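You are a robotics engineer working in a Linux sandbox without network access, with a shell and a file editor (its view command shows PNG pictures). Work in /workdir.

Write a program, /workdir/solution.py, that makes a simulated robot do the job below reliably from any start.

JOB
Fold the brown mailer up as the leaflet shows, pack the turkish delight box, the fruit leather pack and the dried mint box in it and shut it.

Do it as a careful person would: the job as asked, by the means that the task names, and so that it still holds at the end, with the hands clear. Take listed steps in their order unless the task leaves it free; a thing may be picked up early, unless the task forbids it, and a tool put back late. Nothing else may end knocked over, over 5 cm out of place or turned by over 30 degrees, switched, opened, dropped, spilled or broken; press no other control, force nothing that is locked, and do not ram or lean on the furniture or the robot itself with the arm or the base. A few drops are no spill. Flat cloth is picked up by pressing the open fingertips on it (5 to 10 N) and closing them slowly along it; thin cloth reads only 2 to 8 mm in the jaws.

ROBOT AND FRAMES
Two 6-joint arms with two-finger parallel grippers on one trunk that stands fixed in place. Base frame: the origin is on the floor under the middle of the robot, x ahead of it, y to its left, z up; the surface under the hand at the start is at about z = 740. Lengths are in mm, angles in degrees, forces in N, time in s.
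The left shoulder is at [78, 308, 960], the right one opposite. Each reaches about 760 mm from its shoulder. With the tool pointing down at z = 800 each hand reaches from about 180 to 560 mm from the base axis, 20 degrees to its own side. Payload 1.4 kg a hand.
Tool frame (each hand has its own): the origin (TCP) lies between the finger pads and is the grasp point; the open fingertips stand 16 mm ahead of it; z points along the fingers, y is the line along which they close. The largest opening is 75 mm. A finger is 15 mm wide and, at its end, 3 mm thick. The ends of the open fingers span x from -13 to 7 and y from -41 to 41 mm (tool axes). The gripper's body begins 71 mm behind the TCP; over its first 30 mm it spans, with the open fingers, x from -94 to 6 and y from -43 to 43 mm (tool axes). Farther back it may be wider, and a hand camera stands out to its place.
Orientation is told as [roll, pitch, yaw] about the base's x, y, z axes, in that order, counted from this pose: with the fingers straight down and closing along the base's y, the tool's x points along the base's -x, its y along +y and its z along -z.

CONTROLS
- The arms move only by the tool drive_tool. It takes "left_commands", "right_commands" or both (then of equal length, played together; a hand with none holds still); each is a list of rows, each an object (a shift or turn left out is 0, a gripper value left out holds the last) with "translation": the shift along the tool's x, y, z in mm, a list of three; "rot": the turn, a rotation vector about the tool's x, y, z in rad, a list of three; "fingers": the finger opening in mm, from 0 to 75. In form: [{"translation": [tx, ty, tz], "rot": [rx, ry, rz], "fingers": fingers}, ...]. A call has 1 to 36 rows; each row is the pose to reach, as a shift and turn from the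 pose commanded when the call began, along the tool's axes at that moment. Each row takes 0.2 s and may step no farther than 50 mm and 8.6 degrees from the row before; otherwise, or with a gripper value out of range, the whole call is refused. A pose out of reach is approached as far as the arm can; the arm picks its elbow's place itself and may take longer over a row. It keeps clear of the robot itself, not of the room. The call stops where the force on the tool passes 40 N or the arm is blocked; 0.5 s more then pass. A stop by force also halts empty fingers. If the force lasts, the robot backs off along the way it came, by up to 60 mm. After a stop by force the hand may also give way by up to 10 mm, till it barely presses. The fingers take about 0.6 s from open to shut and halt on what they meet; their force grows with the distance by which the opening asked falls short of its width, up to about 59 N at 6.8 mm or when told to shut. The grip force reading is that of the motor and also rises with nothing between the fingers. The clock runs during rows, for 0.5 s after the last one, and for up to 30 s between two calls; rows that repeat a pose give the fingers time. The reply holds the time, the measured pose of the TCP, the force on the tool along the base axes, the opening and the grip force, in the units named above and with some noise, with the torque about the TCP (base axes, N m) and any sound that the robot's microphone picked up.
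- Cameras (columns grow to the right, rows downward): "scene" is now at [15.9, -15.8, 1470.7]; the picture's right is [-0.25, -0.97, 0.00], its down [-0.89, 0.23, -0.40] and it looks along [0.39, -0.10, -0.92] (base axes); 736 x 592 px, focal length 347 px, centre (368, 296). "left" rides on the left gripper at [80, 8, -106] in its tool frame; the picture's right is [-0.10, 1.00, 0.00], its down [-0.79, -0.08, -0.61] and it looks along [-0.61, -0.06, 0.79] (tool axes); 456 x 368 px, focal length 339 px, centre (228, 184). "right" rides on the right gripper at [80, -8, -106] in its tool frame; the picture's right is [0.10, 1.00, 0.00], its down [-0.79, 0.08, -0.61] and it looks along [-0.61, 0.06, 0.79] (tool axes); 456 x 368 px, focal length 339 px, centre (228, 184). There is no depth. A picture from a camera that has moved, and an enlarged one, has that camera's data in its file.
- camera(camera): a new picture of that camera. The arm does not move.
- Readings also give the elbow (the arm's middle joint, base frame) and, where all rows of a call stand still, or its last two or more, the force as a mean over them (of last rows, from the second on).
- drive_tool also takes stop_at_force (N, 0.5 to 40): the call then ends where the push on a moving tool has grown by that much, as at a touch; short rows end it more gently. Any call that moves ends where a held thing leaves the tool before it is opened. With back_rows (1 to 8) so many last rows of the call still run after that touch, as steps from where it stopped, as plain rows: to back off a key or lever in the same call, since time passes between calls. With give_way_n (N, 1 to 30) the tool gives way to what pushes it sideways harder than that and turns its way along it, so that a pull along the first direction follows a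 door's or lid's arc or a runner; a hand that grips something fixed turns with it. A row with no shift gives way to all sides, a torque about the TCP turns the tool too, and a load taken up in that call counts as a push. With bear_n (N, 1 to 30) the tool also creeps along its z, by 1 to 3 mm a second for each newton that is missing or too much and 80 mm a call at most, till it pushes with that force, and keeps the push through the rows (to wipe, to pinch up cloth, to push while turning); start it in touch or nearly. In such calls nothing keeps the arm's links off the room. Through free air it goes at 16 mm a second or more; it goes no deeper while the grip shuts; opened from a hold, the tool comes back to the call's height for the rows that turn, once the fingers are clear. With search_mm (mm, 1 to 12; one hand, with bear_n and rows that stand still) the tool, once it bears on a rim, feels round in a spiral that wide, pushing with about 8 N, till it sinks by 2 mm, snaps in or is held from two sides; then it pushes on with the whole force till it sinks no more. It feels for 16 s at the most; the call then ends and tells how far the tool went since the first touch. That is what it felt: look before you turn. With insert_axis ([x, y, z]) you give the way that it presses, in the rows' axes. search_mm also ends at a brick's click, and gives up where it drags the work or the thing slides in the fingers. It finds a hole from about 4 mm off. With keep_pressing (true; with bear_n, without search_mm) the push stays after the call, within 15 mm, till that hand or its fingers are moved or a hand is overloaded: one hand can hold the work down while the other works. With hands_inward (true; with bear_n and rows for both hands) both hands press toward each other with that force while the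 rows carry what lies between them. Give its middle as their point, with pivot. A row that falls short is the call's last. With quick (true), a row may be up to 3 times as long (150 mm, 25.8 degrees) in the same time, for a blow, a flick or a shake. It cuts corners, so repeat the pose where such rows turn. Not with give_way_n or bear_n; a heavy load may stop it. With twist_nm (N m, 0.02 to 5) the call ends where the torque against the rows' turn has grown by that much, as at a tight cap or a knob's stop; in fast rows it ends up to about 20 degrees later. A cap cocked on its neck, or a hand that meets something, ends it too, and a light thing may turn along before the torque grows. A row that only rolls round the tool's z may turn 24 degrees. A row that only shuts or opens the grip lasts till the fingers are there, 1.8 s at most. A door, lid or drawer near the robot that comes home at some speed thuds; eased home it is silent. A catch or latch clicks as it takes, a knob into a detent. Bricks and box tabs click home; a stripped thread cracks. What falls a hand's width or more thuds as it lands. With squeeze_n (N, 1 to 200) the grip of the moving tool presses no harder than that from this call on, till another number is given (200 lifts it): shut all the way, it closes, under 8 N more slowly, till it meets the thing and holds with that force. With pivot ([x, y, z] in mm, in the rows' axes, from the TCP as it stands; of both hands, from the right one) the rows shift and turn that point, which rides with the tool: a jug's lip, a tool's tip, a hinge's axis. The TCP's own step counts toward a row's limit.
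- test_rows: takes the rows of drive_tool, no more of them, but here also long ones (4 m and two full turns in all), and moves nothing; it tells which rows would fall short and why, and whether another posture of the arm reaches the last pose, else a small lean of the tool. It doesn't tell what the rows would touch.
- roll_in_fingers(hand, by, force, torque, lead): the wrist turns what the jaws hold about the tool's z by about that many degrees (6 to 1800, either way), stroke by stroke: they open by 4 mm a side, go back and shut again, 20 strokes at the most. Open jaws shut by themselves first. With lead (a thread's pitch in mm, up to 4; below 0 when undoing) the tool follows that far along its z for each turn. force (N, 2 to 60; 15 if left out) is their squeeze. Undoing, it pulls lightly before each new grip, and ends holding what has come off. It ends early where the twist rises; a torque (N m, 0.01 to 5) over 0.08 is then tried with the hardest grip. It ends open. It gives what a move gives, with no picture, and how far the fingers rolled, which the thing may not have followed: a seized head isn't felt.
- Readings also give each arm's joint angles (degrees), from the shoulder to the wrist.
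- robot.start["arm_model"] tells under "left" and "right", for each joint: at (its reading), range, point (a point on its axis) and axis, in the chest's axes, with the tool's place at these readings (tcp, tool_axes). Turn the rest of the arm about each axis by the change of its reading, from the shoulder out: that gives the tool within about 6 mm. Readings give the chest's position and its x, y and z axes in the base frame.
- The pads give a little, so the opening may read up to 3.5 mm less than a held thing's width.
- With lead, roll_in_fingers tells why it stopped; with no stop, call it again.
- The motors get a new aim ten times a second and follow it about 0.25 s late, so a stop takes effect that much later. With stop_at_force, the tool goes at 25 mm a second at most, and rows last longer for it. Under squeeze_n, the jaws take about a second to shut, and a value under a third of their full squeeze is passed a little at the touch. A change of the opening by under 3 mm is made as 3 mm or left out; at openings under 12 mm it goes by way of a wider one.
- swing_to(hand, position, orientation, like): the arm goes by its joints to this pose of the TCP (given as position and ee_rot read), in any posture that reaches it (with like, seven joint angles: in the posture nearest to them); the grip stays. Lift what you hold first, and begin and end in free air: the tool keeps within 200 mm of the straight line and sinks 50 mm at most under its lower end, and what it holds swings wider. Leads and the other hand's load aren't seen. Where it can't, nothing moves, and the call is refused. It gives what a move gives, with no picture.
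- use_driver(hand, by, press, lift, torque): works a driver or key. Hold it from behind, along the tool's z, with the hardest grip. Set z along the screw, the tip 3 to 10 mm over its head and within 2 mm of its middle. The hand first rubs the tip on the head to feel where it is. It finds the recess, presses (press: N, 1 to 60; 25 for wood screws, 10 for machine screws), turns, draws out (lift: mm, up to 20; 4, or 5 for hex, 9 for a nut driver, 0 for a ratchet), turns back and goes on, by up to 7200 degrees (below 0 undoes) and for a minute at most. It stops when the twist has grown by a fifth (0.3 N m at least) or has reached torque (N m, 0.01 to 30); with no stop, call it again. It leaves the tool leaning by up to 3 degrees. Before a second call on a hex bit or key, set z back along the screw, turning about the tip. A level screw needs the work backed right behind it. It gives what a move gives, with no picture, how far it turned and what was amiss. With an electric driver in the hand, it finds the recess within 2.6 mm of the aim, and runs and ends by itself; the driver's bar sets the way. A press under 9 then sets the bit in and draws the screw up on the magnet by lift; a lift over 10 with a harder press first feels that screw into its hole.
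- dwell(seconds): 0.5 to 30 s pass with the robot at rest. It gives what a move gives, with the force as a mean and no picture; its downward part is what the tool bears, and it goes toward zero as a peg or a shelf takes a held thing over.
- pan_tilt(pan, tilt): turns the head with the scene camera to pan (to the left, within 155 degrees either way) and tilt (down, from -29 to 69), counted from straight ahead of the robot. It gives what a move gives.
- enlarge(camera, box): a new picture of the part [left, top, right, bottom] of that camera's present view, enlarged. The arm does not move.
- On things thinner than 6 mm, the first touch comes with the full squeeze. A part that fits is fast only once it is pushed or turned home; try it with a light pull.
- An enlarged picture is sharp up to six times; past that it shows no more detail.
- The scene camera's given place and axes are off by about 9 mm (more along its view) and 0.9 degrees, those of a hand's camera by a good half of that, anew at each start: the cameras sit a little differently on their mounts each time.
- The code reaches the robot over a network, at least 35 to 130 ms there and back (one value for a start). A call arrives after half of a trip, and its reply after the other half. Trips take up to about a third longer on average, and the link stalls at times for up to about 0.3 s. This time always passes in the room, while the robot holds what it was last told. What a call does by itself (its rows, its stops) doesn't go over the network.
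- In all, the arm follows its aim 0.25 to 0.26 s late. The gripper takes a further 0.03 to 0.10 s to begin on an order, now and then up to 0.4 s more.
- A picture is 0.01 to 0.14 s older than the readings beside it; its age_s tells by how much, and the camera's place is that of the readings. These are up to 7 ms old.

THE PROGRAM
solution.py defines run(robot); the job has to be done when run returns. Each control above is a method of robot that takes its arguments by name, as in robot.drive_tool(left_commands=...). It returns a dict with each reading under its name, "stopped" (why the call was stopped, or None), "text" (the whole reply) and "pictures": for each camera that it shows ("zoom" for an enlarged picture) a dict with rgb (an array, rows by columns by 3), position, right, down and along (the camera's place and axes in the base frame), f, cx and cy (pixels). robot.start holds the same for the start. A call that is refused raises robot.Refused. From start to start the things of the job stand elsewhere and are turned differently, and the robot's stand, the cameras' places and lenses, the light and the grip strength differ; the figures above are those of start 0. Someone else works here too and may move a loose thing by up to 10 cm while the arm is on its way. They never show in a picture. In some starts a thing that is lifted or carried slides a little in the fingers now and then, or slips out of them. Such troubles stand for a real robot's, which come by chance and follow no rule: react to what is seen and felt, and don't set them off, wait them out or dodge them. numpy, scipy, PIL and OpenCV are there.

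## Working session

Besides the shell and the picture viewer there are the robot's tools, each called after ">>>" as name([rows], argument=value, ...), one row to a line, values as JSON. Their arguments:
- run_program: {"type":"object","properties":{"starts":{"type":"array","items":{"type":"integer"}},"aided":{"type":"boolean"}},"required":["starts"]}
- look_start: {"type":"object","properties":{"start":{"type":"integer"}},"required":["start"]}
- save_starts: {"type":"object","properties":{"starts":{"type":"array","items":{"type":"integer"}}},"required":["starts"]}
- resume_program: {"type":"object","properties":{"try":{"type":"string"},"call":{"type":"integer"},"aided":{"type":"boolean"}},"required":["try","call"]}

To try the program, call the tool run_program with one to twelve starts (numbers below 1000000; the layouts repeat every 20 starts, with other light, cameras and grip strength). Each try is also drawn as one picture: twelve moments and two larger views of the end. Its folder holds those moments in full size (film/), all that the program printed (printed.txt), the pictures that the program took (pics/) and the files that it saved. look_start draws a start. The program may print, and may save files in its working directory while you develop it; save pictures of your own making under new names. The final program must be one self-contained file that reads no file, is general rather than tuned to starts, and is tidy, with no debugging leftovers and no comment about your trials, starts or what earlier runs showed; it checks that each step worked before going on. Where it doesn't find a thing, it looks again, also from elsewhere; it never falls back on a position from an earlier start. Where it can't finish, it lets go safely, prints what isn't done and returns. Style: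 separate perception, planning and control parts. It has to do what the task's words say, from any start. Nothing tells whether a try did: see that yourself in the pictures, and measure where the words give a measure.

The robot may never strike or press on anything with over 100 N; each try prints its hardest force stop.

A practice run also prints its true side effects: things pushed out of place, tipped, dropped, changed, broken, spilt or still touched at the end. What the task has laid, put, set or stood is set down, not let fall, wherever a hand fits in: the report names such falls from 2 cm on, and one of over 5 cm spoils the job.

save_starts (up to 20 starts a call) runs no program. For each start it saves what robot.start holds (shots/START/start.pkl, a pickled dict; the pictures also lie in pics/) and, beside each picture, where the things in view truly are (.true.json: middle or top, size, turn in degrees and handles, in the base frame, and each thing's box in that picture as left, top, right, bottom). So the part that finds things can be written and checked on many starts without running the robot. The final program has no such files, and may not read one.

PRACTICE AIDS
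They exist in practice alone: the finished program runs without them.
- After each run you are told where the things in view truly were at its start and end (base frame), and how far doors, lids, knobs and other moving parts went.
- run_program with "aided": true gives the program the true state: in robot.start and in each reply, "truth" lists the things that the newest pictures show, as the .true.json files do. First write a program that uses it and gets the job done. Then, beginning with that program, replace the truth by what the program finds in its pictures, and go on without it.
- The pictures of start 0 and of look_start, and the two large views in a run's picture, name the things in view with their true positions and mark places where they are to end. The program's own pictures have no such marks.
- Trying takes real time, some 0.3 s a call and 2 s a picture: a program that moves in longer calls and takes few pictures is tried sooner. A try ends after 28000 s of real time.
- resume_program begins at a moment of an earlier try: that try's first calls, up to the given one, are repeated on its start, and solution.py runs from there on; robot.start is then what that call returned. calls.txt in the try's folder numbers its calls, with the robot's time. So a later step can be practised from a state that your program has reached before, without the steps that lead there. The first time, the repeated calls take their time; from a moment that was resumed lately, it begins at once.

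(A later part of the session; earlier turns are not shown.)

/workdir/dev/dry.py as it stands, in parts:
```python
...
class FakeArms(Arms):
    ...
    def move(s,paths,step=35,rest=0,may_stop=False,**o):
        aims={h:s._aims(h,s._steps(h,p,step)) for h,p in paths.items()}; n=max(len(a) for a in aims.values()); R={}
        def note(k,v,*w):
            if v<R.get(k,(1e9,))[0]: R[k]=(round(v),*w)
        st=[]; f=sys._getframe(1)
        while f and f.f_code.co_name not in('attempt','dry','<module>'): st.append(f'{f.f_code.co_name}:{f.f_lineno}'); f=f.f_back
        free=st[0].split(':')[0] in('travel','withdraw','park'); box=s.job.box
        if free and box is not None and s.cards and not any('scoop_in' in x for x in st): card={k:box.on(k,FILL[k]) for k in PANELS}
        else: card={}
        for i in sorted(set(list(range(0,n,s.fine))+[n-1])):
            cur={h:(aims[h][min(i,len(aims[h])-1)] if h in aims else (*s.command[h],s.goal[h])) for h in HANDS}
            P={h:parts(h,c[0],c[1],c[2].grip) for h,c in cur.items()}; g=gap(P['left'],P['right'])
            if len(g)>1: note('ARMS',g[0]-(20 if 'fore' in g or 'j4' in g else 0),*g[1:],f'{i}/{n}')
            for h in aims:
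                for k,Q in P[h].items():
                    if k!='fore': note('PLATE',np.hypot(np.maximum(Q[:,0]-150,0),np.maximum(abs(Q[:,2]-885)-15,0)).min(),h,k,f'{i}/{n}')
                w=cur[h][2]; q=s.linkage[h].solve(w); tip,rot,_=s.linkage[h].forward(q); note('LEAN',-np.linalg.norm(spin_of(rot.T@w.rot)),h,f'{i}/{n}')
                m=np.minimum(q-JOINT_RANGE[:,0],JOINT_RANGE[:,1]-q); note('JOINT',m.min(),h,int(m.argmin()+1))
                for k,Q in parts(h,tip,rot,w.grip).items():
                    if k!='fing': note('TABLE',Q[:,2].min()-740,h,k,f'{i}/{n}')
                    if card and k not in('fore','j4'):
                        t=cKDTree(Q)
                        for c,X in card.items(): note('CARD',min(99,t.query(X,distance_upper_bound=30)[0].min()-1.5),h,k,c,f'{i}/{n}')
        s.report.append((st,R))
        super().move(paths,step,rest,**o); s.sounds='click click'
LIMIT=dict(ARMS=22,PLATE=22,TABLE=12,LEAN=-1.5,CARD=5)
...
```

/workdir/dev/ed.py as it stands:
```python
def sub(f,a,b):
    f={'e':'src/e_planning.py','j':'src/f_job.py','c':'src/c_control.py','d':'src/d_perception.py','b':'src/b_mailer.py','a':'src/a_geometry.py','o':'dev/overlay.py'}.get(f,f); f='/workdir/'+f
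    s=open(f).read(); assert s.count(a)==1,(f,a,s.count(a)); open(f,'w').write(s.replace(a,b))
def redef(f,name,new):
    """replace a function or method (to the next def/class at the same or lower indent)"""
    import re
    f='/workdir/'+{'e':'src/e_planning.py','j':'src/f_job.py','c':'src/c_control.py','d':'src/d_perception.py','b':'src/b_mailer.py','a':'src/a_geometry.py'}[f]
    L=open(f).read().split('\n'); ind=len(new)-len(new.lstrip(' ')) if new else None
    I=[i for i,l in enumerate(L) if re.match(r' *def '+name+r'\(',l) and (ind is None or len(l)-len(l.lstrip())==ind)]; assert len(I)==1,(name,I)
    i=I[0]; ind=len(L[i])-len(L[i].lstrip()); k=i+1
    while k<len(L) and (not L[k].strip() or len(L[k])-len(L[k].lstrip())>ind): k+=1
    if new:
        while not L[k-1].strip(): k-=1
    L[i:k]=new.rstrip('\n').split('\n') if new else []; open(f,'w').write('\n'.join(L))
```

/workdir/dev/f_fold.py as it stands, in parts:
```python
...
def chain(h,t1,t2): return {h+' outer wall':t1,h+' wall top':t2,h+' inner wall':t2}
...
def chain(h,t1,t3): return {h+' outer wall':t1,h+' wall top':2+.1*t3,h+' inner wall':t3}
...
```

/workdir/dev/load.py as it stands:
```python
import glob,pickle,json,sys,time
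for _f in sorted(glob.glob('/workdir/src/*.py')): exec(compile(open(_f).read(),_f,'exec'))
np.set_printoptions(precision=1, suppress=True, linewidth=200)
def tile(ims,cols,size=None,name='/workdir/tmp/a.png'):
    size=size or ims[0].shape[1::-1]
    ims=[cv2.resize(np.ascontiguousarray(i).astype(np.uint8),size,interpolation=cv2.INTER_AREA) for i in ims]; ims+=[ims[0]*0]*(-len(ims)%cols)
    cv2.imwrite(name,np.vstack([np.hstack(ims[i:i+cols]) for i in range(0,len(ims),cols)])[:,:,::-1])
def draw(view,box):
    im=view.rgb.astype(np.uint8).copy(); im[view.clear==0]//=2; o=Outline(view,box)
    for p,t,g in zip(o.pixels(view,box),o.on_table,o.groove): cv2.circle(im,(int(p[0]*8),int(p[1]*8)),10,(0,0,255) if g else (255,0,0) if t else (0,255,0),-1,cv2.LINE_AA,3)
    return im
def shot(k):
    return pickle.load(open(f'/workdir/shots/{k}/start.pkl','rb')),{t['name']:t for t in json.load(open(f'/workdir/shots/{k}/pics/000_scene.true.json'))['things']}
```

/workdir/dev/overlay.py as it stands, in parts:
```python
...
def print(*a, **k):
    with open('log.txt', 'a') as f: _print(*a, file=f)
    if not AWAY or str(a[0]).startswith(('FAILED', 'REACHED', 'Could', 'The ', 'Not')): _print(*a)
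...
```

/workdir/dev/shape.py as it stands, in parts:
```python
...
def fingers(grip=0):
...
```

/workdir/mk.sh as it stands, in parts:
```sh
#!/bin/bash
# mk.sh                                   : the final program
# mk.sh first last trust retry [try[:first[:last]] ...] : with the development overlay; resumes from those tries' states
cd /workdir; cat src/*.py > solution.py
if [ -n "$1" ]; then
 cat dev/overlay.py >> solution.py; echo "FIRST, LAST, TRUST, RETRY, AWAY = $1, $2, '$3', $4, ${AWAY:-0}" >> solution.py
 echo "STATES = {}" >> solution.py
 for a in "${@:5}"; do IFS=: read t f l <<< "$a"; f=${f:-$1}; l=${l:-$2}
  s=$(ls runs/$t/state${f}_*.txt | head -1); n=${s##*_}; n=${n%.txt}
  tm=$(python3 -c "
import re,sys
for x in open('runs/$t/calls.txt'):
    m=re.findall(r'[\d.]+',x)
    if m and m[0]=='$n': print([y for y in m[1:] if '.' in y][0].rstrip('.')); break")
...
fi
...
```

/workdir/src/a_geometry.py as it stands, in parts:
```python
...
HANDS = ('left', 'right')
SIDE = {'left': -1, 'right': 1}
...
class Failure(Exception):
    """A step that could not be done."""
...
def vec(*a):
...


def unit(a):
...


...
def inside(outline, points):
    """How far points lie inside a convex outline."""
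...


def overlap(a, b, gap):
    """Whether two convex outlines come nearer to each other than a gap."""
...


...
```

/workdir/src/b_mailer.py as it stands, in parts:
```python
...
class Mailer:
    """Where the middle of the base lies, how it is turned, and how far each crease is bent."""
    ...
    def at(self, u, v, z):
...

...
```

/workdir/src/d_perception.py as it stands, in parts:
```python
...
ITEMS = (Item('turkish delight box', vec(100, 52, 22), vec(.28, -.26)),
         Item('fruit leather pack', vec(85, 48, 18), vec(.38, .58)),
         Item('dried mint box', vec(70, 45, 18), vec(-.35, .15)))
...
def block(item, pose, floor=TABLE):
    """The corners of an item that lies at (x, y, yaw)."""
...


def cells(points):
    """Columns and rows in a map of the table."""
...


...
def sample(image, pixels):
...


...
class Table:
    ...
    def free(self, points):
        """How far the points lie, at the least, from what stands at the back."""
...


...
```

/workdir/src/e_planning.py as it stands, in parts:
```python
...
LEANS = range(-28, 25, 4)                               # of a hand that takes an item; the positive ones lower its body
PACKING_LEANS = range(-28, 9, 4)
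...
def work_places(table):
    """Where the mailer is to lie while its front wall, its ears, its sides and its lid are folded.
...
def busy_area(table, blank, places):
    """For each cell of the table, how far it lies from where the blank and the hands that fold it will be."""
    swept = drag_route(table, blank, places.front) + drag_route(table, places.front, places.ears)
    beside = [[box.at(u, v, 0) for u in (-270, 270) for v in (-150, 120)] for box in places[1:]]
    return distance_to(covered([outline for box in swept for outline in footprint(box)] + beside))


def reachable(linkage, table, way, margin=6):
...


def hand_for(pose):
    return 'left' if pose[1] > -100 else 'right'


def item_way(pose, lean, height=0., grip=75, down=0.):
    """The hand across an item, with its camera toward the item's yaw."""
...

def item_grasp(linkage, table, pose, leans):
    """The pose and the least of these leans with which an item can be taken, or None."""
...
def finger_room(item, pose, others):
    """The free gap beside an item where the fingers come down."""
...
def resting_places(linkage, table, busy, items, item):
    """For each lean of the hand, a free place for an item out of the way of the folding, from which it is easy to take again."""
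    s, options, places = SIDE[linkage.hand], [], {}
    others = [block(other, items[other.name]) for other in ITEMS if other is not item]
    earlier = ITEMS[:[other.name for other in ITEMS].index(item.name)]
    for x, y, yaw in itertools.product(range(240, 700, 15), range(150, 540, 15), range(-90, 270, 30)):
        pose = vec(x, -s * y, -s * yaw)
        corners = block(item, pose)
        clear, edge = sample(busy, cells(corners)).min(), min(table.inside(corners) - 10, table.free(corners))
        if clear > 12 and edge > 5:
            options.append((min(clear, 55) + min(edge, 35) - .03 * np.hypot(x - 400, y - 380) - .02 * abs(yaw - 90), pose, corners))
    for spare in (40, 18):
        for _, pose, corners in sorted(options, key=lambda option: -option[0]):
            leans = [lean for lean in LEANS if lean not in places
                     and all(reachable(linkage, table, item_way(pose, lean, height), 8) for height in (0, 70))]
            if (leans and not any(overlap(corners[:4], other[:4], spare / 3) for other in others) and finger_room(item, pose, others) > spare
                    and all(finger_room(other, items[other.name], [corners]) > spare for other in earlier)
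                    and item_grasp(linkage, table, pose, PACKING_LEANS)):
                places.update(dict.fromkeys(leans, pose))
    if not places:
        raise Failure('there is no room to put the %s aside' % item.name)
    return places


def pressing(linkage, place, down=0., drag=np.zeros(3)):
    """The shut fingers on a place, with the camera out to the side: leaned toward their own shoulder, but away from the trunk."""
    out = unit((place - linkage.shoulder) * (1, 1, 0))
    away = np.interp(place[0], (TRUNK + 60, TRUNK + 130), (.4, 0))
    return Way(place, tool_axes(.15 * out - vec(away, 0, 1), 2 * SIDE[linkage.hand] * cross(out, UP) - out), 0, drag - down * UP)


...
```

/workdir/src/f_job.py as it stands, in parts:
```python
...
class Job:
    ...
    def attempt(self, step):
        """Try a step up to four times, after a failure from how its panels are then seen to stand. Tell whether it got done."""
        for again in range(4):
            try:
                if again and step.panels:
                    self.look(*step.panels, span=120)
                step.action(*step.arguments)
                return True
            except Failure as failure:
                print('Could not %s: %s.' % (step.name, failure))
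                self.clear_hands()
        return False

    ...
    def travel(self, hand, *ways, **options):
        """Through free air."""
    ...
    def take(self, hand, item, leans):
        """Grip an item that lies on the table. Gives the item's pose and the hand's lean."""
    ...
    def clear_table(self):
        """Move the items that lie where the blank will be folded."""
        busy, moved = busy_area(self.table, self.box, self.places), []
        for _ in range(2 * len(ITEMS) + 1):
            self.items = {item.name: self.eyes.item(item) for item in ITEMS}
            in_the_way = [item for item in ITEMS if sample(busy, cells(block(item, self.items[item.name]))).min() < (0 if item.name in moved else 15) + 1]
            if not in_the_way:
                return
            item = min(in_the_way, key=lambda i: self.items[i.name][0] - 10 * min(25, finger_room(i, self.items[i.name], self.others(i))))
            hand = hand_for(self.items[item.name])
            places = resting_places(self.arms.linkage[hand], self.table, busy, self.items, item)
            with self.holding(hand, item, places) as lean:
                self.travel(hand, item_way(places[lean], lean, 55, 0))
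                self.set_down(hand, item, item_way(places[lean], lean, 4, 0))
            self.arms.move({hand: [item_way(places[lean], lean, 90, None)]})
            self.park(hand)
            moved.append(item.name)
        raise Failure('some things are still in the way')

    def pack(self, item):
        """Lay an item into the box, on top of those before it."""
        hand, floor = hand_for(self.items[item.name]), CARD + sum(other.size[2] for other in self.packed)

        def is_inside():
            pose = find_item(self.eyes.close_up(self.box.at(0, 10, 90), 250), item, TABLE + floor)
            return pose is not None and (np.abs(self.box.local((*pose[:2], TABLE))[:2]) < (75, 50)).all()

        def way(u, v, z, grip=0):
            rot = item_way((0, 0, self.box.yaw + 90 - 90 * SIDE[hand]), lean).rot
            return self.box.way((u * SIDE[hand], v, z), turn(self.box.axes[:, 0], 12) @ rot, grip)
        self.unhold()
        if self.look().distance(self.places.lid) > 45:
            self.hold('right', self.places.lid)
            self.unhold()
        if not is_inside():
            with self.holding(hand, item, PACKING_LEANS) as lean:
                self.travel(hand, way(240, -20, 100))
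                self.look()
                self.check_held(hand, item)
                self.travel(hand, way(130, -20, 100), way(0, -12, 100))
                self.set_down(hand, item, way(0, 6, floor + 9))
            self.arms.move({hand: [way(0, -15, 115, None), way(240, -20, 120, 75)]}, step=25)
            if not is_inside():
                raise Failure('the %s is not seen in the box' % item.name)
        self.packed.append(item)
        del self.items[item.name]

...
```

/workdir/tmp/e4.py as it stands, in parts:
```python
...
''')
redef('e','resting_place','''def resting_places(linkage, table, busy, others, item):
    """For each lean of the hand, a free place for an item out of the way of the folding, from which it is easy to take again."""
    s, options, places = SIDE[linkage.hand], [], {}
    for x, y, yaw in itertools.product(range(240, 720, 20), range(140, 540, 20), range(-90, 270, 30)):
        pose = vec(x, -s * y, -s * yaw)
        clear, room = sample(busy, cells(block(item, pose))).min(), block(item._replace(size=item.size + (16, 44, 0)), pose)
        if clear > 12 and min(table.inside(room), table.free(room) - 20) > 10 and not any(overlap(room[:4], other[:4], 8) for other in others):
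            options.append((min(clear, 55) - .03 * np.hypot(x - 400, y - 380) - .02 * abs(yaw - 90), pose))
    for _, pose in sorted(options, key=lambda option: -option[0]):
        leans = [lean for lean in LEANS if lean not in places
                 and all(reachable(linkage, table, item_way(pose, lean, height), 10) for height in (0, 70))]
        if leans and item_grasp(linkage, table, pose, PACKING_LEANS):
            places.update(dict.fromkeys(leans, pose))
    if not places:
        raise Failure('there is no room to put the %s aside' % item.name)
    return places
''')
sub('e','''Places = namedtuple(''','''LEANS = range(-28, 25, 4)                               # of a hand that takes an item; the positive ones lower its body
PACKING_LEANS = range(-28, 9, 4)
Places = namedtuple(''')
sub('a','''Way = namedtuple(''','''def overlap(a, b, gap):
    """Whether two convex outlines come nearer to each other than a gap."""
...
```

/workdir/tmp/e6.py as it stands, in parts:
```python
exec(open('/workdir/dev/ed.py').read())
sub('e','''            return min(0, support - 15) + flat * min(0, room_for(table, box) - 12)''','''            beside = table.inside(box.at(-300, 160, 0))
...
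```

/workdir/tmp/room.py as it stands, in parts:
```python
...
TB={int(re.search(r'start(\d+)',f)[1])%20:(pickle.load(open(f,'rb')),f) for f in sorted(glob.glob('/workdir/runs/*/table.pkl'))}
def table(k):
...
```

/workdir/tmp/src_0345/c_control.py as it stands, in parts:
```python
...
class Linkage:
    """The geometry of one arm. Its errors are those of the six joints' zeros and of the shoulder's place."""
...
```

```bash
cd /workdir; cat > tmp/e7.py <<'EOF'
exec(open('/workdir/dev/ed.py').read())
sub('e','''    if not places:
        raise Failure('there is no room to put the %s aside' % item.name)
    return places
''','''    return places
''')
sub('j','''            item = min(in_the_way, key=lambda i: self.items[i.name][0] - 10 * min(25, finger_room(i, self.items[i.name], self.others(i))))
            hand = hand_for(self.items[item.name])
            places = resting_places(self.arms.linkage[hand], self.table, busy, self.items, item)
''','''            item, hand, places = next_aside(self.arms.linkage, self.table, busy, self.items, in_the_way)
''')
sub('e','''def pressing(''','''def next_aside(linkages, table, busy, items, in_the_way):
    """Which item to put aside next, with which hand and where: the one with the fewest places, else the nearest that is free to take."""
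    options = []
    for item in in_the_way:
        pose, others = items[item.name], [block(other, items[other.name]) for other in ITEMS if other is not item]
        places = resting_places(linkages[hand_for(pose)], table, busy, items, item)
        if places:
            options.append((30 * len(places) + pose[0] - 10 * min(25, finger_room(item, pose, others)), item, hand_for(pose), places))
    if not options:
        raise Failure('there is no room to put the %s aside' % in_the_way[0].name)
    return min(options, key=lambda option: option[0])[1:]


def pressing(''')
sub('j','''                self.travel(hand, way(240, -20, 100))
''','''                x, y, yaw = self.items[item.name]
                self.travel(hand, item_way((min(x, 560), -SIDE[hand] * max(abs(y), 260), yaw), lean, 70, 0), way(240, -20, 100))
''')
EOF
python3 tmp/e7.py;  cat > tmp/it.py <<'EOF'
__name__='x'; exec(open('/workdir/tmp/room.py').read())
LL={h:Linkage(h) for h in HANDS}; rng=np.random.default_rng(0)
for k in eval(sys.argv[1]):
    tb=table(k); P=work_places(tb); b0=Mailer(*TB[k][0][2]); busy=busy_area(tb,b0,P); I={n:p+rng.normal(0,float(sys.argv[2]),3)*(1,1,.3) for n,p in TB[k][0][3].items()}; out=[]; t0=time.time()
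    for _ in range(4):
            way=[it for it in ITEMS if sample(busy, cells(block(it, I[it.name]))).min()<12]
            if not way: break
            try:
                it,h,ps=next_aside(LL,tb,busy,I,way); L=LL[h]
                for n in range(4):
                    g=item_grasp(L,tb,I[it.name],ps)
                    if g: break
                    I[it.name][:2]+=120*unit(vec(380,150)-I[it.name][:2]); out.append('pull')
                p=I[it.name]=ps[g[1]]
                g2=item_grasp(L,tb,p,PACKING_LEANS); out.append(f'{it.name[0]} {len(ps)} {g[1]}->{p.astype(int)} c{sample(busy, cells(block(it,p))).min():.0f} {g2 and g2[1]}')
            except (Failure,TypeError) as f: out.append(str(f)); break
    print(k,*out,f'{time.time()-t0:.0f}s',sep=' | ')
EOF
python3 tmp/it.py "[10]*8+[1,2,6,8]" 8
```

```text
10 | pull | d 3 -20->[615 315 210] c85 -20 | pull | pull | t 1 -28->[645 195 150] c85 -28 | 9s
10 | pull | d 5 -20->[615 285 210] c73 -20 | pull | pull | t 2 -24->[615 165 150] c55 -24 | there is no room to put the fruit leather pack aside | 10s
10 | pull | d 3 -20->[615 315 210] c85 -20 | there is no room to put the turkish delight box aside | 10s
10 | pull | d 3 -20->[615 300 210] c76 -20 | pull | pull | t 1 -28->[645 195 150] c85 -28 | 9s
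10 | pull | d 3 -20->[615 315 210] c85 -20 | there is no room to put the turkish delight box aside | 7s
10 | pull | pull | t 2 -24->[630 330 210] c91 -24 | pull | d 14 -8->[555 150 -90] c28 0 | 7s
10 | pull | d 3 -20->[615 300 210] c76 -20 | pull | pull | t 1 -28->[645 180 150] c85 -28 | 7s
10 | pull | pull | t 2 -24->[630 330 210] c91 -24 | pull | d 14 -4->[555 150 -90] c28 0 | 7s
1 | d 14 0->[405 375  90] c72 0 | f 14 -12->[315 375  90] c64 0 | pull | t 14 12->[495 375  90] c57 0 | 4s
2 | d 14 0->[405 375  90] c72 0 | f 14 0->[315 375  90] c64 0 | pull | t 14 0->[495 375  90] c57 0 | 4s
6 | d 14 0->[405 375  90] c72 0 | t 14 -12->[315 375  90] c57 0 | f 14 -24->[495 375  90] c64 0 | 4s
8 | d 14 0->[405 375  90] c72 0 | pull | f 14 0->[315 375  90] c64 0 | t 14 -12->[495 375  90] c57 0 | 4s
```

```bash
cd /workdir; cat > tmp/e8.py <<'EOF'
exec(open('/workdir/dev/ed.py').read())
redef('e','resting_places','''def resting_places(linkage, table, busy, others, item):
    """For each lean of the hand, a free place for an item out of the way of the folding, from which it is easy to take again.

    others gives the poses of the other items by name. Those that are packed before this one keep room for the fingers."""
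    s, options, places = SIDE[linkage.hand], [], {}
    blocks = [block(other, others[other.name]) for other in ITEMS if other.name in others]
    earlier = [other for other in itertools.takewhile(lambda other: other is not item, ITEMS) if other.name in others]
    for x, y, yaw in itertools.product(range(240, 700, 15), range(150, 540, 15), range(-90, 270, 30)):
        pose = vec(x, -s * y, -s * yaw)
        corners = block(item, pose)
        clear, edge = sample(busy, cells(corners)).min(), min(table.inside(corners) - 10, table.free(corners))
        if clear > 12 and edge > 5:
            options.append((min(clear, 55) + min(edge, 35) - .03 * np.hypot(x - 400, y - 380) - .02 * abs(yaw - 90), pose, corners))
    for spare, (_, pose, corners) in itertools.product((40, 18), sorted(options, key=lambda option: -option[0])):
        leans = [lean for lean in LEANS if lean not in places and all(reachable(linkage, table, item_way(pose, lean, height), 8) for height in (0, 70))]
        if (leans and not any(overlap(corners[:4], other[:4], spare / 3) for other in blocks) and finger_room(item, pose, blocks) > spare
                and all(finger_room(other, others[other.name], [corners]) > spare for other in earlier)
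                and item_grasp(linkage, table, pose, PACKING_LEANS)):
            places.update(dict.fromkeys(leans, pose))
    return places
''')
redef('e','next_aside','''def next_aside(linkages, table, busy, items, in_the_way):
    """Which item to put aside next, and its places: the one with the fewest, else the nearest, else one that makes room by moving."""
    def places_for(item, poses):
        return resting_places(linkages[hand_for(items[item.name])], table, busy, without(poses, item), item)

    def rank(option):
        item, places = option
        others = [block(other, items[other.name]) for other in ITEMS if other is not item]
        return 30 * len(places) + items[item.name][0] - 10 * min(25, finger_room(item, items[item.name], others))
    options, stuck = [(item, places_for(item, items)) for item in in_the_way], in_the_way[0]
    making_room = ((item, places_for(item, {**items, stuck.name: wanted})) for item in ITEMS if item is not stuck
                   for wanted in list(places_for(stuck, without(items, item)).values())[::4])
    for item, places in itertools.chain(sorted(options, key=rank), making_room):
        if places:
            return item, places
    raise Failure('there is no room to put the %s aside' % stuck.name)
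''')
sub('e','''def hand_for(''','''def without(poses, item):
    return {name: pose for name, pose in poses.items() if name != item.name}


def hand_for(''')
sub('j','''            item, hand, places = next_aside(self.arms.linkage, self.table, busy, self.items, in_the_way)
''','''            item, places = next_aside(self.arms.linkage, self.table, busy, self.items, in_the_way)
            hand = hand_for(self.items[item.name])
''')
sub('e','''    beside = [[box.at(u, v, 0) for u in (-270, 270) for v in (-150, 120)] for box in places[1:]]
''','''    beside = [[box.at(u, v, 0) for u in (-270, 270) for v in (-150, far)] for box, far in ((places.ears, 120), (places.sides, 85))]
''')
EOF
python3 tmp/e8.py; sed -i 's/it,h,ps=next_aside(LL,tb,busy,I,way); L=LL\[h\]/it,ps=next_aside(LL,tb,busy,I,way); L=LL[hand_for(I[it.name])]/; s/for _ in range(4):$/for _ in range(6):/' tmp/it.py; python3 tmp/it.py "[10]*10" 8
```

```text
10 | pull | d 3 -20->[615 315 210] c123 -20 | pull | pull | t 1 -28->[645 195 150] c97 -28 | 11s
10 | pull | d 5 -20->[615 285 210] c113 -20 | pull | pull | t 2 -24->[615 165 150] c67 -24 | 10s
10 | pull | d 3 -20->[615 315 210] c123 -20 | f 7 -4->[540 255 210] c26 0 | pull | pull | t 14 0->[555 150 -90] c33 0 | 19s
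10 | pull | d 3 -20->[615 300 210] c120 -20 | pull | pull | t 1 -28->[645 195 150] c97 -28 | 11s
10 | pull | d 3 -20->[615 315 210] c123 -20 | f 7 -4->[540 255 210] c26 0 | pull | t 14 24->[555 150 -90] c33 0 | 19s
10 | pull | pull | t 2 -24->[630 330 210] c127 -24 | pull | d 14 -8->[555 150 -90] c40 0 | 11s
10 | pull | d 3 -20->[615 300 210] c120 -20 | pull | pull | t 1 -28->[645 180 150] c97 -28 | 11s
10 | pull | pull | t 2 -24->[630 330 210] c127 -24 | pull | d 14 -4->[555 150 -90] c40 0 | 8s
10 | pull | d 3 -20->[615 285 210] c113 -20 | pull | pull | t 2 -24->[630 195 180] c88 -24 | 7s
10 | pull | d 3 -20->[600 150 150] c62 -20 | pull | pull | t 2 -24->[630 300 210] c118 -24 | 7s
```

```bash
cd /workdir; cat > tmp/e9.py <<'EOF'
exec(open('/workdir/dev/ed.py').read())
sub('e','''    beside = [[box.at(u, v, 0) for u in (-270, 270) for v in (-150, far)] for box, far in ((places.ears, 120), (places.sides, 85))]
''','''    beside = [[box.at(u, v, 0) for u in (-side, side) for v in (-150, far)]
              for box, side, far in ((places.ears, 270, 120), (places.sides, 270, 85), (places.lid, 215, 110))]
''')
sub('j','''            except Failure as failure:
                print('Could not %s: %s.' % (step.name, failure))''','''            except Exception as failure:
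                print('Could not %s: %s.' % (step.name, failure))''')
EOF
python3 tmp/e9.py; python3 tmp/it.py "[10]*4" 8; sed -n 60,200p dev/dry.py | cut -c1-220
```

```text
10 | pull | d 3 -20->[615 315 210] c117 -20 | pull | pull | t 1 -28->[645 195 150] c93 -28 | 8s
10 | pull | d 5 -20->[615 285 210] c105 -20 | pull | pull | t 2 -24->[615 165 150] c63 -24 | f 11 -4->[540 240 210] c19 0 | 12s
10 | pull | d 3 -20->[615 315 210] c117 -20 | f 7 -4->[540 255 210] c19 0 | pull | pull | t 14 0->[555 150 -90] c33 0 | 18s
10 | pull | d 3 -20->[615 300 210] c109 -20 | pull | pull | t 1 -28->[645 195 150] c93 -28 | 11s
    def item(s,it): return s.job.items[it.name]
    def from_hand(s,h): return s.job
class Open:
    inside=free=lambda s,p: 99.
ST7=shot(7)[0]
def make(pose,places,angles=None,fine=3):
    job=Job.__new__(Job); job.arms=FakeArms(Rob(ST7)); job.arms.job=job; job.arms.report=[]; job.arms.fine=fine; job.eyes=FakeEyes(job); job.anchor=None; job.packed=[]
    job.box=Mailer(*pose,angles); job.table=Open(); job.places=Places(*[Mailer(*p) for p in places]); job.items={it.name:vec(x,400,90) for it,x in zip(ITEMS,(320,410,500))}
    for h in HANDS: job.arms.goal[h]=parked(NOM[h])._replace(force=np.zeros(3),point=np.zeros(3)); job.arms.command[h]=job.arms.goal[h][:2]
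    return job
_N=[0]
def find_item(job,it,floor=0):
    if job is None:
        _N[0]+=1; return None if _N[0]%2 else vec(385,0,0)
    return job.items[it.name].copy()
def peek(*a,**k): pass
def show(job):
    for st,R in job.arms.report:
        bad=[f'{k} {" ".join(map(str,v))}' for k,v in R.items() if k in LIMIT and v[0]<LIMIT[k]]
        if bad: print('   ','<'.join(st),'|',' | '.join(bad))
    job.arms.report.clear()
def dry(job,first,last,verbose=True):
    for name,step,*a in job.steps()[first:last+1]:
        if verbose: print(name)
        try: step(*a[0])
        except Failure as e:
            if not verbose: raise
            print('   FAIL',e)
        if verbose: show(job)
if __name__=='__main__':
    P=eval(sys.argv[1]); dry(make(P[0],P),int(sys.argv[2]),int(sys.argv[3]))
```

```bash
cd /workdir; sed -i "s/s.sounds='click click'/s.clicks+=2*('roll_side' in st[0])/; s/job.anchor=None; job.packed=\[\]/job.anchor=None; job.packed=[]; job.clicks_when_locked={}/" dev/dry.py; time python3 dev/dry.py "[(372,-70,-90),(372,-70,-90),(376,0,-90),(385,0,-90)]" 4 15 2>&1 | cut -c1-200
```

```text
fold the front wall
fold the left front ear
fold the left back ear
    carry:143<fold_back_ear:491 | LEAN -8 left 11/12
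    carry:143<fold_back_ear:493 | LEAN -2 left 0/8
fold the right front ear
fold the right back ear
crease the right side
lock the right side
    carry:143<raise_back_wall:534<lock_side:579 | LEAN -6 left 2/3
    travel:60<approach:67<pinch:129<raise_back_wall:540<lock_side:579 | LEAN -5 left 9/11
    carry:143<raise_back_wall:541<lock_side:579 | LEAN -2 left 1/2
crease the left side
lock the left side
pack the turkish delight box
pack the fruit leather pack
pack the dried mint box
real	0m15.585s
user	0m15.669s
sys	0m0.088s
```

```bash
cd /workdir; AWAY=1 ./mk.sh 0 19 vision 1; df -h . | tail -1
```

```text
/dev/vda        252G  2.8G   79G   4% /
```

>>> run_program(starts=[110,112,113,114,115,116,117,119,103,104,108,109], aided=true)

```text
start 110: the program ran to its end; ended at 827 s after 348 calls; force stops 0; side effects: none; picture: runs/114_start110/film.png
truly, at the start (base frame, mm): brown mailer middle [295.0, -115.0, 741.0], turned -144.0 degrees; turkish delight box middle [684.0, 36.0, 751.0], turned -93.0 degrees; brown mailer inside top [297.0, -118.0, 743.0], turned -144.0 degrees; fruit leather pack middle [555.0, 239.0, 749.0], turned -101.0 degrees; dried mint box middle [571.0, -32.0, 749.0], turned 142.0 degrees; brown mailer back wall middle [348.0, -186.0, 741.0], turned to -0.0 degrees (shut 90.0, open 0.0); brown mailer lid middle [400.0, -256.0, 741.0], turned to -0.0 degrees (shut 90.0, open 0.0); brown mailer right back ear middle [254.0, -253.0, 741.0], turned to 0.0 degrees (shut 90.0, open 0.0); brown mailer left back ear middle [439.0, -117.0, 741.0], turned to 0.0 degrees (shut 90.0, open 0.0); brown mailer right lid wing middle [315.0, -320.0, 741.0], turned to 0.0 degrees (shut 90.0, open 0.0); brown mailer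 left lid wing middle [485.0, -194.0, 741.0], turned to 0.0 degrees (shut 90.0, open 0.0); brown mailer left front ear middle [335.0, 24.0, 741.0], turned to -0.0 degrees (shut 90.0, open 0.0); brown mailer right outer wall middle [194.0, -189.0, 741.0], turned to -0.0 degrees (shut 90.0, open 0.0); brown mailer left outer wall middle [396.0, -40.0, 741.0], turned to -0.0 degrees (shut 90.0, open 0.0); brown mailer tuck flap middle [449.0, -324.0, 741.0], turned to -0.0 degrees (shut 90.0, open 0.0); brown mailer front wall middle [242.0, -43.0, 741.0], turned to 0.0 degrees (shut 90.0, open 0.0)
truly, at the end (base frame, mm): brown mailer middle [292.0, -111.0, 742.0], turned -142.0 degrees; turkish delight box middle [649.0, 185.0, 751.0], turned -1.0 degrees; brown mailer inside top [295.0, -114.0, 743.0], turned -142.0 degrees; fruit leather pack middle [555.0, 239.0, 749.0], turned -101.0 degrees; dried mint box middle [612.0, 319.0, 749.0], turned -151.0 degrees; brown mailer right lid wing middle [316.0, -315.0, 742.0], turned to 0.1 degrees (shut 90.0, open 0.0); brown mailer right back ear middle [254.0, -250.0, 742.0], turned to 0.1 degrees (shut 90.0, open 0.0); mailer leaflet middle [552.0, -472.0, 873.0], turned -143.0 degrees; brown mailer lid middle [400.0, -250.0, 742.0], turned to 0.0 degrees (shut 90.0, open 0.0); brown mailer tuck flap middle [451.0, -317.0, 742.0], turned to -0.0 degrees (shut 90.0, open 0.0); brown mailer back wall middle [346.0, -181.0, 742.0], turned to -0.0 degrees (shut 90.0, open 0.0); brown mailer right wall top middle [164.0, -209.0, 742.0], turned to -0.0 degrees (shut 90.0, open 0.0); brown mailer right outer wall middle [192.0, -187.0, 742.0], turned to 0.0 degrees (shut 90.0, open 0.0); brown mailer right inner wall middle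 [136.0, -231.0, 742.0], turned to -0.0 degrees (shut 90.0, open 0.0); brown mailer left lid wing middle [484.0, -186.0, 742.0], turned to 0.0 degrees (shut 90.0, open 0.0)
truly, parts that move: brown mailer back wall turns from 90 (shut) to 0 (open) degrees: -0 at the start, -0 to -0 on the way, -0 at the end; brown mailer lid turns from 90 (shut) to 0 (open) degrees: -0 at the start, -0 to -0 on the way, 0 at the end; brown mailer right back ear turns from 90 (shut) to 0 (open) degrees: 0 at the start, 0 to 0.1 on the way, 0.1 at the end; brown mailer left back ear turns from 90 (shut) to 0 (open) degrees: 0 at the start, 0 to 0 on the way, 0 at the end; brown mailer right lid wing turns from 90 (shut) to 0 (open) degrees: 0 at the start, 0 to 0.1 on the way, 0.1 at the end; brown mailer left lid wing turns from 90 (shut) to 0 (open) degrees: 0 at the start, 0 to 0 on the way, 0 at the end; brown mailer left front ear turns from 90 (shut) to 0 (open) degrees: -0 at the start, -0 to -0 on the way, 0 at the end; brown mailer right outer wall turns from 90 (shut) to 0 (open) degrees: -0 at the start, -0 to -0 on the way, 0 at the end
Could not slide the blank within reach: the blank does not follow the fingers.
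Could not slide the blank within reach: the blank does not follow the fingers.
Could not slide the blank within reach: the blank does not follow the fingers.
Could not slide the blank within reach: the blank does not follow the fingers.

start 112: the program ran to its end; ended at 1436 s after 570 calls; force stops 0; side effects: none; picture: runs/114_start112/film.png
truly, at the start (base frame, mm): brown mailer middle [237.0, -238.0, 741.0], turned -112.0 degrees; turkish delight box middle [369.0, 126.0, 751.0], turned 159.0 degrees; brown mailer inside top [241.0, -239.0, 743.0], turned -112.0 degrees; fruit leather pack middle [442.0, 6.0, 749.0], turned 48.0 degrees; dried mint box middle [494.0, 162.0, 749.0], turned -136.0 degrees; brown mailer left outer wall middle [284.0, -121.0, 741.0], turned to -0.0 degrees (shut 90.0, open 0.0); brown mailer left back ear middle [362.0, -164.0, 741.0], turned to 0.0 degrees (shut 90.0, open 0.0); brown mailer left wall top middle [298.0, -88.0, 741.0], turned to 0.0 degrees (shut 90.0, open 0.0); brown mailer back wall middle [320.0, -271.0, 741.0], turned to -0.0 degrees (shut 90.0, open 0.0); brown mailer left front ear middle [199.0, -99.0, 741.0], turned to -0.0 degrees (shut 90.0, open 0.0); brown mailer left inner wall middle [311.0, -55.0, 741.0], turned to 0.0 degrees (shut 90.0, open 0.0); brown mailer front wall middle [155.0, -205.0, 741.0], turned to 0.0 degrees (shut 90.0, open 0.0); brown mailer left lid wing middle [441.0, -206.0, 741.0], turned to 0.0 degrees (shut 90.0, open 0.0); brown mailer lid middle [401.0, -304.0, 741.0], turned to -0.0 degrees (shut 90.0, open 0.0); brown mailer right back ear middle [276.0, -377.0, 741.0], turned to 0.0 degrees (shut 90.0, open 0.0); brown mailer right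 outer wall middle [190.0, -355.0, 741.0], turned to -0.0 degrees (shut 90.0, open 0.0)
truly, at the end (base frame, mm): brown mailer middle [377.0, -4.0, 741.0], turned -91.0 degrees; dried mint box middle [385.0, 3.0, 792.0], turned 90.0 degrees; brown mailer right wall top middle [376.0, -94.0, 807.0], turned to 79.1 degrees (shut 90.0, open 0.0); brown mailer left wall top middle [379.0, 86.0, 807.0], turned to 79.2 degrees (shut 90.0, open 0.0); brown mailer right outer wall middle [376.0, -98.0, 774.0], turned to 89.7 degrees (shut 90.0, open 0.0); brown mailer right inner wall middle [376.0, -91.0, 776.0], turned to 100.1 degrees (shut 90.0, open 0.0); brown mailer left outer wall middle [379.0, 89.0, 774.0], turned to 89.7 degrees (shut 90.0, open 0.0); brown mailer right lid wing middle [377.0, -82.0, 780.0], turned to 99.6 degrees (shut 90.0, open 0.0); brown mailer left inner wall middle [379.0, 82.0, 776.0], turned to 100.1 degrees (shut 90.0, open 0.0); brown mailer left lid wing middle [380.0, 74.0, 781.0], turned to 99.4 degrees (shut 90.0, open 0.0); brown mailer lid middle [378.0, -4.0, 804.0], turned to 91.4 degrees (shut 90.0, open 0.0); brown mailer front wall middle [320.0, -3.0, 774.0], turned to 89.3 degrees (shut 90.0, open 0.0); brown mailer tuck flap middle [323.0, -3.0, 773.0], turned to 88.2 degrees (shut 90.0, open 0.0); brown mailer back wall middle [433.0, -5.0, 774.0], turned to 91.1 degrees (shut 90.0, open 0.0); mailer leaflet middle [721.0, -203.0, 873.0], turned -81.0 degrees
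truly, parts that move: brown mailer left outer wall turns from 90 (shut) to 0 (open) degrees: -0 at the start, -6.9 to 90.5 on the way, 89.7 at the end; brown mailer left back ear turns from 90 (shut) to 0 (open) degrees: 0 at the start, 0 to 123.7 on the way, 89.5 at the end; brown mailer left wall top turns from 90 (shut) to 0 (open) degrees: 0 at the start, 0 to 80.6 on the way, 79.2 at the end; brown mailer back wall turns from 90 (shut) to 0 (open) degrees: -0 at the start, -8.5 to 91.2 on the way, 91.1 at the end; brown mailer left front ear turns from 90 (shut) to 0 (open) degrees: -0 at the start, -24.8 to 137.7 on the way, 89.5 at the end; brown mailer left inner wall turns from 90 (shut) to 0 (open) degrees: 0 at the start, 0 to 122.9 on the way, 100.1 at the end; brown mailer front wall turns from 90 (shut) to 0 (open) degrees: 0 at the start, 0 to 147.3 on the way, 89.3 at the end; brown mailer left lid wing turns from 90 (shut) to 0 (open) degrees: 0 at the start, 0 to 172 on the way, 99.4 at the end
REACHED 19 t=1436

start 113: the program ran to its end; ended at 1587 s after 607 calls; force stops 1, the hardest at 40 N; side effects: none; picture: runs/114_start113/film.png
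truly, at the start (base frame, mm): brown mailer middle [373.0, -182.0, 741.0], turned -115.0 degrees; turkish delight box middle [459.0, 100.0, 751.0], turned 171.0 degrees; brown mailer inside top [377.0, -183.0, 743.0], turned -115.0 degrees; fruit leather pack middle [582.0, 67.0, 749.0], turned 169.0 degrees; dried mint box middle [275.0, 69.0, 749.0], turned -59.0 degrees; brown mailer front wall middle [293.0, -145.0, 741.0], turned to 0.0 degrees (shut 90.0, open 0.0); brown mailer right outer wall middle [321.0, -296.0, 741.0], turned to -0.0 degrees (shut 90.0, open 0.0); brown mailer right front ear middle [246.0, -250.0, 741.0], turned to -0.0 degrees (shut 90.0, open 0.0); brown mailer back wall middle [454.0, -219.0, 741.0], turned to -0.0 degrees (shut 90.0, open 0.0); brown mailer right wall top middle [306.0, -329.0, 741.0], turned to 0.0 degrees (shut 90.0, open 0.0); brown mailer right back ear middle [405.0, -323.0, 741.0], turned to 0.0 degrees (shut 90.0, open 0.0); brown mailer left front ear middle [342.0, -41.0, 741.0], turned to -0.0 degrees (shut 90.0, open 0.0); brown mailer right inner wall middle [291.0, -361.0, 741.0], turned to 0.0 degrees (shut 90.0, open 0.0); brown mailer left inner wall middle [456.0, -3.0, 741.0], turned to 0.0 degrees (shut 90.0, open 0.0); brown mailer left outer wall middle [426.0, -67.0, 741.0], turned to -0.0 degrees (shut 90.0, open 0.0); brown mailer left wall top middle [441.0, -35.0, 741.0], turned to 0.0 degrees (shut 90.0, open 0.0)
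truly, at the end (base frame, mm): brown mailer middle [391.0, -14.0, 741.0], turned -92.0 degrees; dried mint box middle [400.0, -8.0, 792.0], turned 88.0 degrees; brown mailer right wall top middle [388.0, -105.0, 807.0], turned to 79.1 degrees (shut 90.0, open 0.0); brown mailer left wall top middle [394.0, 76.0, 807.0], turned to 79.0 degrees (shut 90.0, open 0.0); brown mailer right outer wall middle [388.0, -108.0, 774.0], turned to 89.7 degrees (shut 90.0, open 0.0); brown mailer left outer wall middle [395.0, 79.0, 774.0], turned to 89.7 degrees (shut 90.0, open 0.0); brown mailer right inner wall middle [388.0, -101.0, 776.0], turned to 100.1 degrees (shut 90.0, open 0.0); brown mailer left front ear middle [363.0, 77.0, 773.0], turned to 89.5 degrees (shut 90.0, open 0.0); brown mailer left inner wall middle [394.0, 72.0, 776.0], turned to 100.3 degrees (shut 90.0, open 0.0); brown mailer right lid wing middle [390.0, -93.0, 780.0], turned to 99.3 degrees (shut 90.0, open 0.0); brown mailer left lid wing middle [395.0, 63.0, 781.0], turned to 99.6 degrees (shut 90.0, open 0.0); brown mailer lid middle [392.0, -14.0, 804.0], turned to 91.5 degrees (shut 90.0, open 0.0); brown mailer front wall middle [334.0, -12.0, 774.0], turned to 89.3 degrees (shut 90.0, open 0.0); brown mailer tuck flap middle [337.0, -12.0, 773.0], turned to 88.1 degrees (shut 90.0, open 0.0); brown mailer back wall middle [447.0, -17.0, 774.0], turned to 90.9 degrees (shut 90.0, open 0.0)
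truly, parts that move: brown mailer front wall turns from 90 (shut) to 0 (open) degrees: 0 at the start, 0 to 146.5 on the way, 89.3 at the end; brown mailer right outer wall turns from 90 (shut) to 0 (open) degrees: -0 at the start, -1.9 to 90.4 on the way, 89.7 at the end; brown mailer right front ear turns from 90 (shut) to 0 (open) degrees: -0 at the start, -23 to 138.1 on the way, 89.5 at the end; brown mailer back wall turns from 90 (shut) to 0 (open) degrees: -0 at the start, -12.7 to 91.2 on the way, 90.9 at the end; brown mailer right wall top turns from 90 (shut) to 0 (open) degrees: 0 at the start, 0 to 80.8 on the way, 79.1 at the end; brown mailer right back ear turns from 90 (shut) to 0 (open) degrees: 0 at the start, 0 to 124.7 on the way, 89.5 at the end; brown mailer left front ear turns from 90 (shut) to 0 (open) degrees: -0 at the start, -23 to 138.5 on the way, 89.5 at the end; brown mailer right inner wall turns from 90 (shut) to 0 (open) degrees: 0 at the start, -0.1 to 122.8 on the way, 100.1 at the end
Could not fold the left back ear: stopped in row 3 (right hand): the force on the tool passed its limit at 40 N (the readings are from after the stop); the commanded pose is now the measured one.
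Could not crease the left side: the left hand has missed the card.
REACHED 19 t=1587

start 114: the program ran to its end; ended at 179 s after 188 calls; force stops 0; side effects: none; picture: runs/114_start114/film.png
truly, at the start (base frame, mm): brown mailer middle [281.0, -52.0, 741.0], turned -116.0 degrees; turkish delight box middle [480.0, 289.0, 751.0], turned 172.0 degrees; brown mailer inside top [284.0, -54.0, 743.0], turned -116.0 degrees; fruit leather pack middle [480.0, 106.0, 749.0], turned -180.0 degrees; dried mint box middle [213.0, 181.0, 749.0], turned -116.0 degrees; brown mailer back wall middle [361.0, -91.0, 741.0], turned to -0.0 degrees (shut 90.0, open 0.0); brown mailer right outer wall middle [225.0, -165.0, 741.0], turned to -0.0 degrees (shut 90.0, open 0.0); brown mailer front wall middle [201.0, -13.0, 741.0], turned to 0.0 degrees (shut 90.0, open 0.0); brown mailer right back ear middle [309.0, -194.0, 741.0], turned to 0.0 degrees (shut 90.0, open 0.0); brown mailer left inner wall middle [368.0, 125.0, 741.0], turned to 0.0 degrees (shut 90.0, open 0.0); brown mailer right wall top middle [210.0, -197.0, 741.0], turned to 0.0 degrees (shut 90.0, open 0.0); brown mailer left wall top middle [352.0, 93.0, 741.0], turned to 0.0 degrees (shut 90.0, open 0.0); brown mailer left outer wall middle [336.0, 61.0, 741.0], turned to -0.0 degrees (shut 90.0, open 0.0); brown mailer left front ear middle [253.0, 90.0, 741.0], turned to -0.0 degrees (shut 90.0, open 0.0); brown mailer right inner wall middle [194.0, -229.0, 741.0], turned to 0.0 degrees (shut 90.0, open 0.0); brown mailer left back ear middle [410.0, 13.0, 741.0], turned to 0.0 degrees (shut 90.0, open 0.0)
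truly, at the end (base frame, mm): brown mailer middle [281.0, -52.0, 741.0], turned -116.0 degrees; turkish delight box middle [480.0, 289.0, 751.0], turned 172.0 degrees; brown mailer inside top [284.0, -54.0, 743.0], turned -116.0 degrees; fruit leather pack middle [480.0, 106.0, 749.0], turned -180.0 degrees; dried mint box middle [213.0, 181.0, 749.0], turned -116.0 degrees; brown mailer right lid wing middle [393.0, -225.0, 741.0], turned to 0.0 degrees (shut 90.0, open 0.0); brown mailer right back ear middle [309.0, -194.0, 741.0], turned to 0.0 degrees (shut 90.0, open 0.0); brown mailer right inner wall middle [194.0, -229.0, 741.0], turned to 0.0 degrees (shut 90.0, open 0.0); brown mailer right wall top middle [210.0, -197.0, 741.0], turned to 0.0 degrees (shut 90.0, open 0.0); brown mailer right outer wall middle [225.0, -165.0, 741.0], turned to -0.0 degrees (shut 90.0, open 0.0); brown mailer lid middle [439.0, -130.0, 741.0], turned to -0.0 degrees (shut 90.0, open 0.0); brown mailer back wall middle [361.0, -91.0, 741.0], turned to -0.0 degrees (shut 90.0, open 0.0)
truly, parts that move: brown mailer back wall turns from 90 (shut) to 0 (open) degrees: -0 at the start, -0 to -0 on the way, -0 at the end; brown mailer right outer wall turns from 90 (shut) to 0 (open) degrees: -0 at the start, -0 to -0 on the way, -0 at the end; brown mailer front wall turns from 90 (shut) to 0 (open) degrees: 0 at the start, 0 to 0 on the way, 0 at the end; brown mailer right back ear turns from 90 (shut) to 0 (open) degrees: 0 at the start, 0 to 0 on the way, 0 at the end; brown mailer left inner wall turns from 90 (shut) to 0 (open) degrees: 0 at the start, 0 to 0 on the way, 0 at the end; brown mailer right wall top turns from 90 (shut) to 0 (open) degrees: 0 at the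 start, 0 to 0 on the way, 0 at the end; brown mailer left wall top turns from 90 (shut) to 0 (open) degrees: 0 at the start, 0 to 0 on the way, 0 at the end; brown mailer left outer wall turns from 90 (shut) to 0 (open) degrees: -0 at the start, -0 to -0 on the way, -0 at the end
Could not put the things aside: left hand out of reach, approached as far as the arm can: row 1 (row 1: the arm would meet the robot's body; short by 6.0 mm and 1.0 degrees).
The left hand is held up: left hand out of reach, approached as far as the arm can: row 1 (row 1: the arm would meet the robot's body; short by 4.0 mm and 1.0 degrees).
The left hand is held up: left hand out of reach, approached as far as the arm can: row 1 (row 1: the arm would meet the robot's body; short by 4.0 mm and 1.0 degrees).
The left hand is held up: left hand out of reach, approached as far as the arm can: row 1 (row 1: the arm would meet the robot's body; short by 5.0 mm and 1.0 degrees).
Could not put the things aside: left hand out of reach, approached as far as the arm can: row 1 (row 1: the arm would meet the robot's body; short by 6.0 mm and 2.0 degrees).
The left hand is held up: left hand out of reach, approached as far as the arm can: row 1 (row 1: the arm would meet the robot's body; short by 4.0 mm and 1.0 degrees).
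The left hand is held up: left hand out of reach, approached as far as the arm can: row 1 (row 1: the arm would meet the robot's body; short by 4.0 mm and 1.0 degrees).
The left hand is held up: left hand out of reach, approached as far as the arm can: row 1 (row 1: the arm would meet the robot's body; short by 4.0 mm and 1.0 degrees).
Could not put the things aside: left hand out of reach, approached as far as the arm can: row 1 (row 1: the arm would meet the robot's body; short by 6.0 mm and 1.0 degrees).
Could not put the things aside: left hand out of reach, approached as far as the arm can: row 1 (row 1: the arm would meet the robot's body; short by 5.0 mm and 1.0 degrees).

start 115: the program ran to its end; ended at 1616 s after 629 calls; force stops 2, the hardest at 42 N; side effects: none; picture: runs/114_start115/film.png
truly, at the start (base frame, mm): brown mailer middle [336.0, -293.0, 741.0], turned -75.0 degrees; turkish delight box middle [534.0, 57.0, 751.0], turned 174.0 degrees; brown mailer inside top [340.0, -292.0, 743.0], turned -75.0 degrees; fruit leather pack middle [450.0, -56.0, 749.0], turned -95.0 degrees; dried mint box middle [333.0, 87.0, 749.0], turned -4.0 degrees; brown mailer left outer wall middle [304.0, -171.0, 741.0], turned to -0.0 degrees (shut 90.0, open 0.0); brown mailer left front ear middle [222.0, -205.0, 741.0], turned to -0.0 degrees (shut 90.0, open 0.0); brown mailer left wall top middle [295.0, -137.0, 741.0], turned to 0.0 degrees (shut 90.0, open 0.0); brown mailer front wall middle [251.0, -316.0, 741.0], turned to 0.0 degrees (shut 90.0, open 0.0); brown mailer left back ear middle [391.0, -160.0, 741.0], turned to 0.0 degrees (shut 90.0, open 0.0); brown mailer back wall middle [423.0, -270.0, 741.0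], turned to -0.0 degrees (shut 90.0, open 0.0); brown mailer left inner wall middle [286.0, -103.0, 741.0], turned to 0.0 degrees (shut 90.0, open 0.0); brown mailer left lid wing middle [480.0, -145.0, 741.0], turned to 0.0 degrees (shut 90.0, open 0.0); brown mailer right outer wall middle [369.0, -415.0, 741.0], turned to -0.0 degrees (shut 90.0, open 0.0); brown mailer lid middle [507.0, -248.0, 741.0], turned to -0.0 degrees (shut 90.0, open 0.0); brown mailer right front ear middle [281.0, -427.0, 741.0], turned to -0.0 degrees (shut 90.0, open 0.0)
truly, at the end (base frame, mm): brown mailer middle [382.0, 12.0, 741.0], turned -89.0 degrees; dried mint box middle [390.0, 20.0, 792.0], turned 91.0 degrees; brown mailer right wall top middle [383.0, -79.0, 807.0], turned to 80.6 degrees (shut 90.0, open 0.0); brown mailer left wall top middle [381.0, 102.0, 807.0], turned to 80.9 degrees (shut 90.0, open 0.0); brown mailer right outer wall middle [383.0, -82.0, 774.0], turned to 89.6 degrees (shut 90.0, open 0.0); brown mailer right inner wall middle [383.0, -75.0, 776.0], turned to 98.7 degrees (shut 90.0, open 0.0); brown mailer left outer wall middle [381.0, 105.0, 774.0], turned to 89.6 degrees (shut 90.0, open 0.0); brown mailer right lid wing middle [385.0, -67.0, 780.0], turned to 99.3 degrees (shut 90.0, open 0.0); brown mailer left inner wall middle [382.0, 98.0, 776.0], turned to 98.4 degrees (shut 90.0, open 0.0); brown mailer left lid wing middle [383.0, 90.0, 780.0], turned to 99.3 degrees (shut 90.0, open 0.0); brown mailer lid middle [383.0, 12.0, 804.0], turned to 91.5 degrees (shut 90.0, open 0.0); brown mailer front wall middle [326.0, 11.0, 774.0], turned to 89.3 degrees (shut 90.0, open 0.0); brown mailer tuck flap middle [329.0, 11.0, 773.0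], turned to 88.1 degrees (shut 90.0, open 0.0); brown mailer back wall middle [438.0, 12.0, 774.0], turned to 90.9 degrees (shut 90.0, open 0.0); mailer leaflet middle [791.0, -234.0, 873.0], turned -79.0 degrees
truly, parts that move: brown mailer left outer wall turns from 90 (shut) to 0 (open) degrees: -0 at the start, -5 to 90.5 on the way, 89.6 at the end; brown mailer left front ear turns from 90 (shut) to 0 (open) degrees: -0 at the start, -28.9 to 138 on the way, 89.5 at the end; brown mailer left wall top turns from 90 (shut) to 0 (open) degrees: 0 at the start, -0.1 to 82.2 on the way, 80.9 at the end; brown mailer front wall turns from 90 (shut) to 0 (open) degrees: 0 at the start, -0.1 to 148.8 on the way, 89.3 at the end; brown mailer left back ear turns from 90 (shut) to 0 (open) degrees: 0 at the start, 0 to 123.3 on the way, 89.5 at the end; brown mailer back wall turns from 90 (shut) to 0 (open) degrees: -0 at the start, -4.1 to 91.2 on the way, 90.9 at the end; brown mailer left inner wall turns from 90 (shut) to 0 (open) degrees: 0 at the start, -0.1 to 122.5 on the way, 98.4 at the end; brown mailer left lid wing turns from 90 (shut) to 0 (open) degrees: 0 at the start, -1.4 to 172 on the way, 99.3 at the end
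REACHED 19 t=1615

start 116: the program ran to its end; ended at 1457 s after 562 calls; force stops 0; side effects: none; picture: runs/114_start116/film.png
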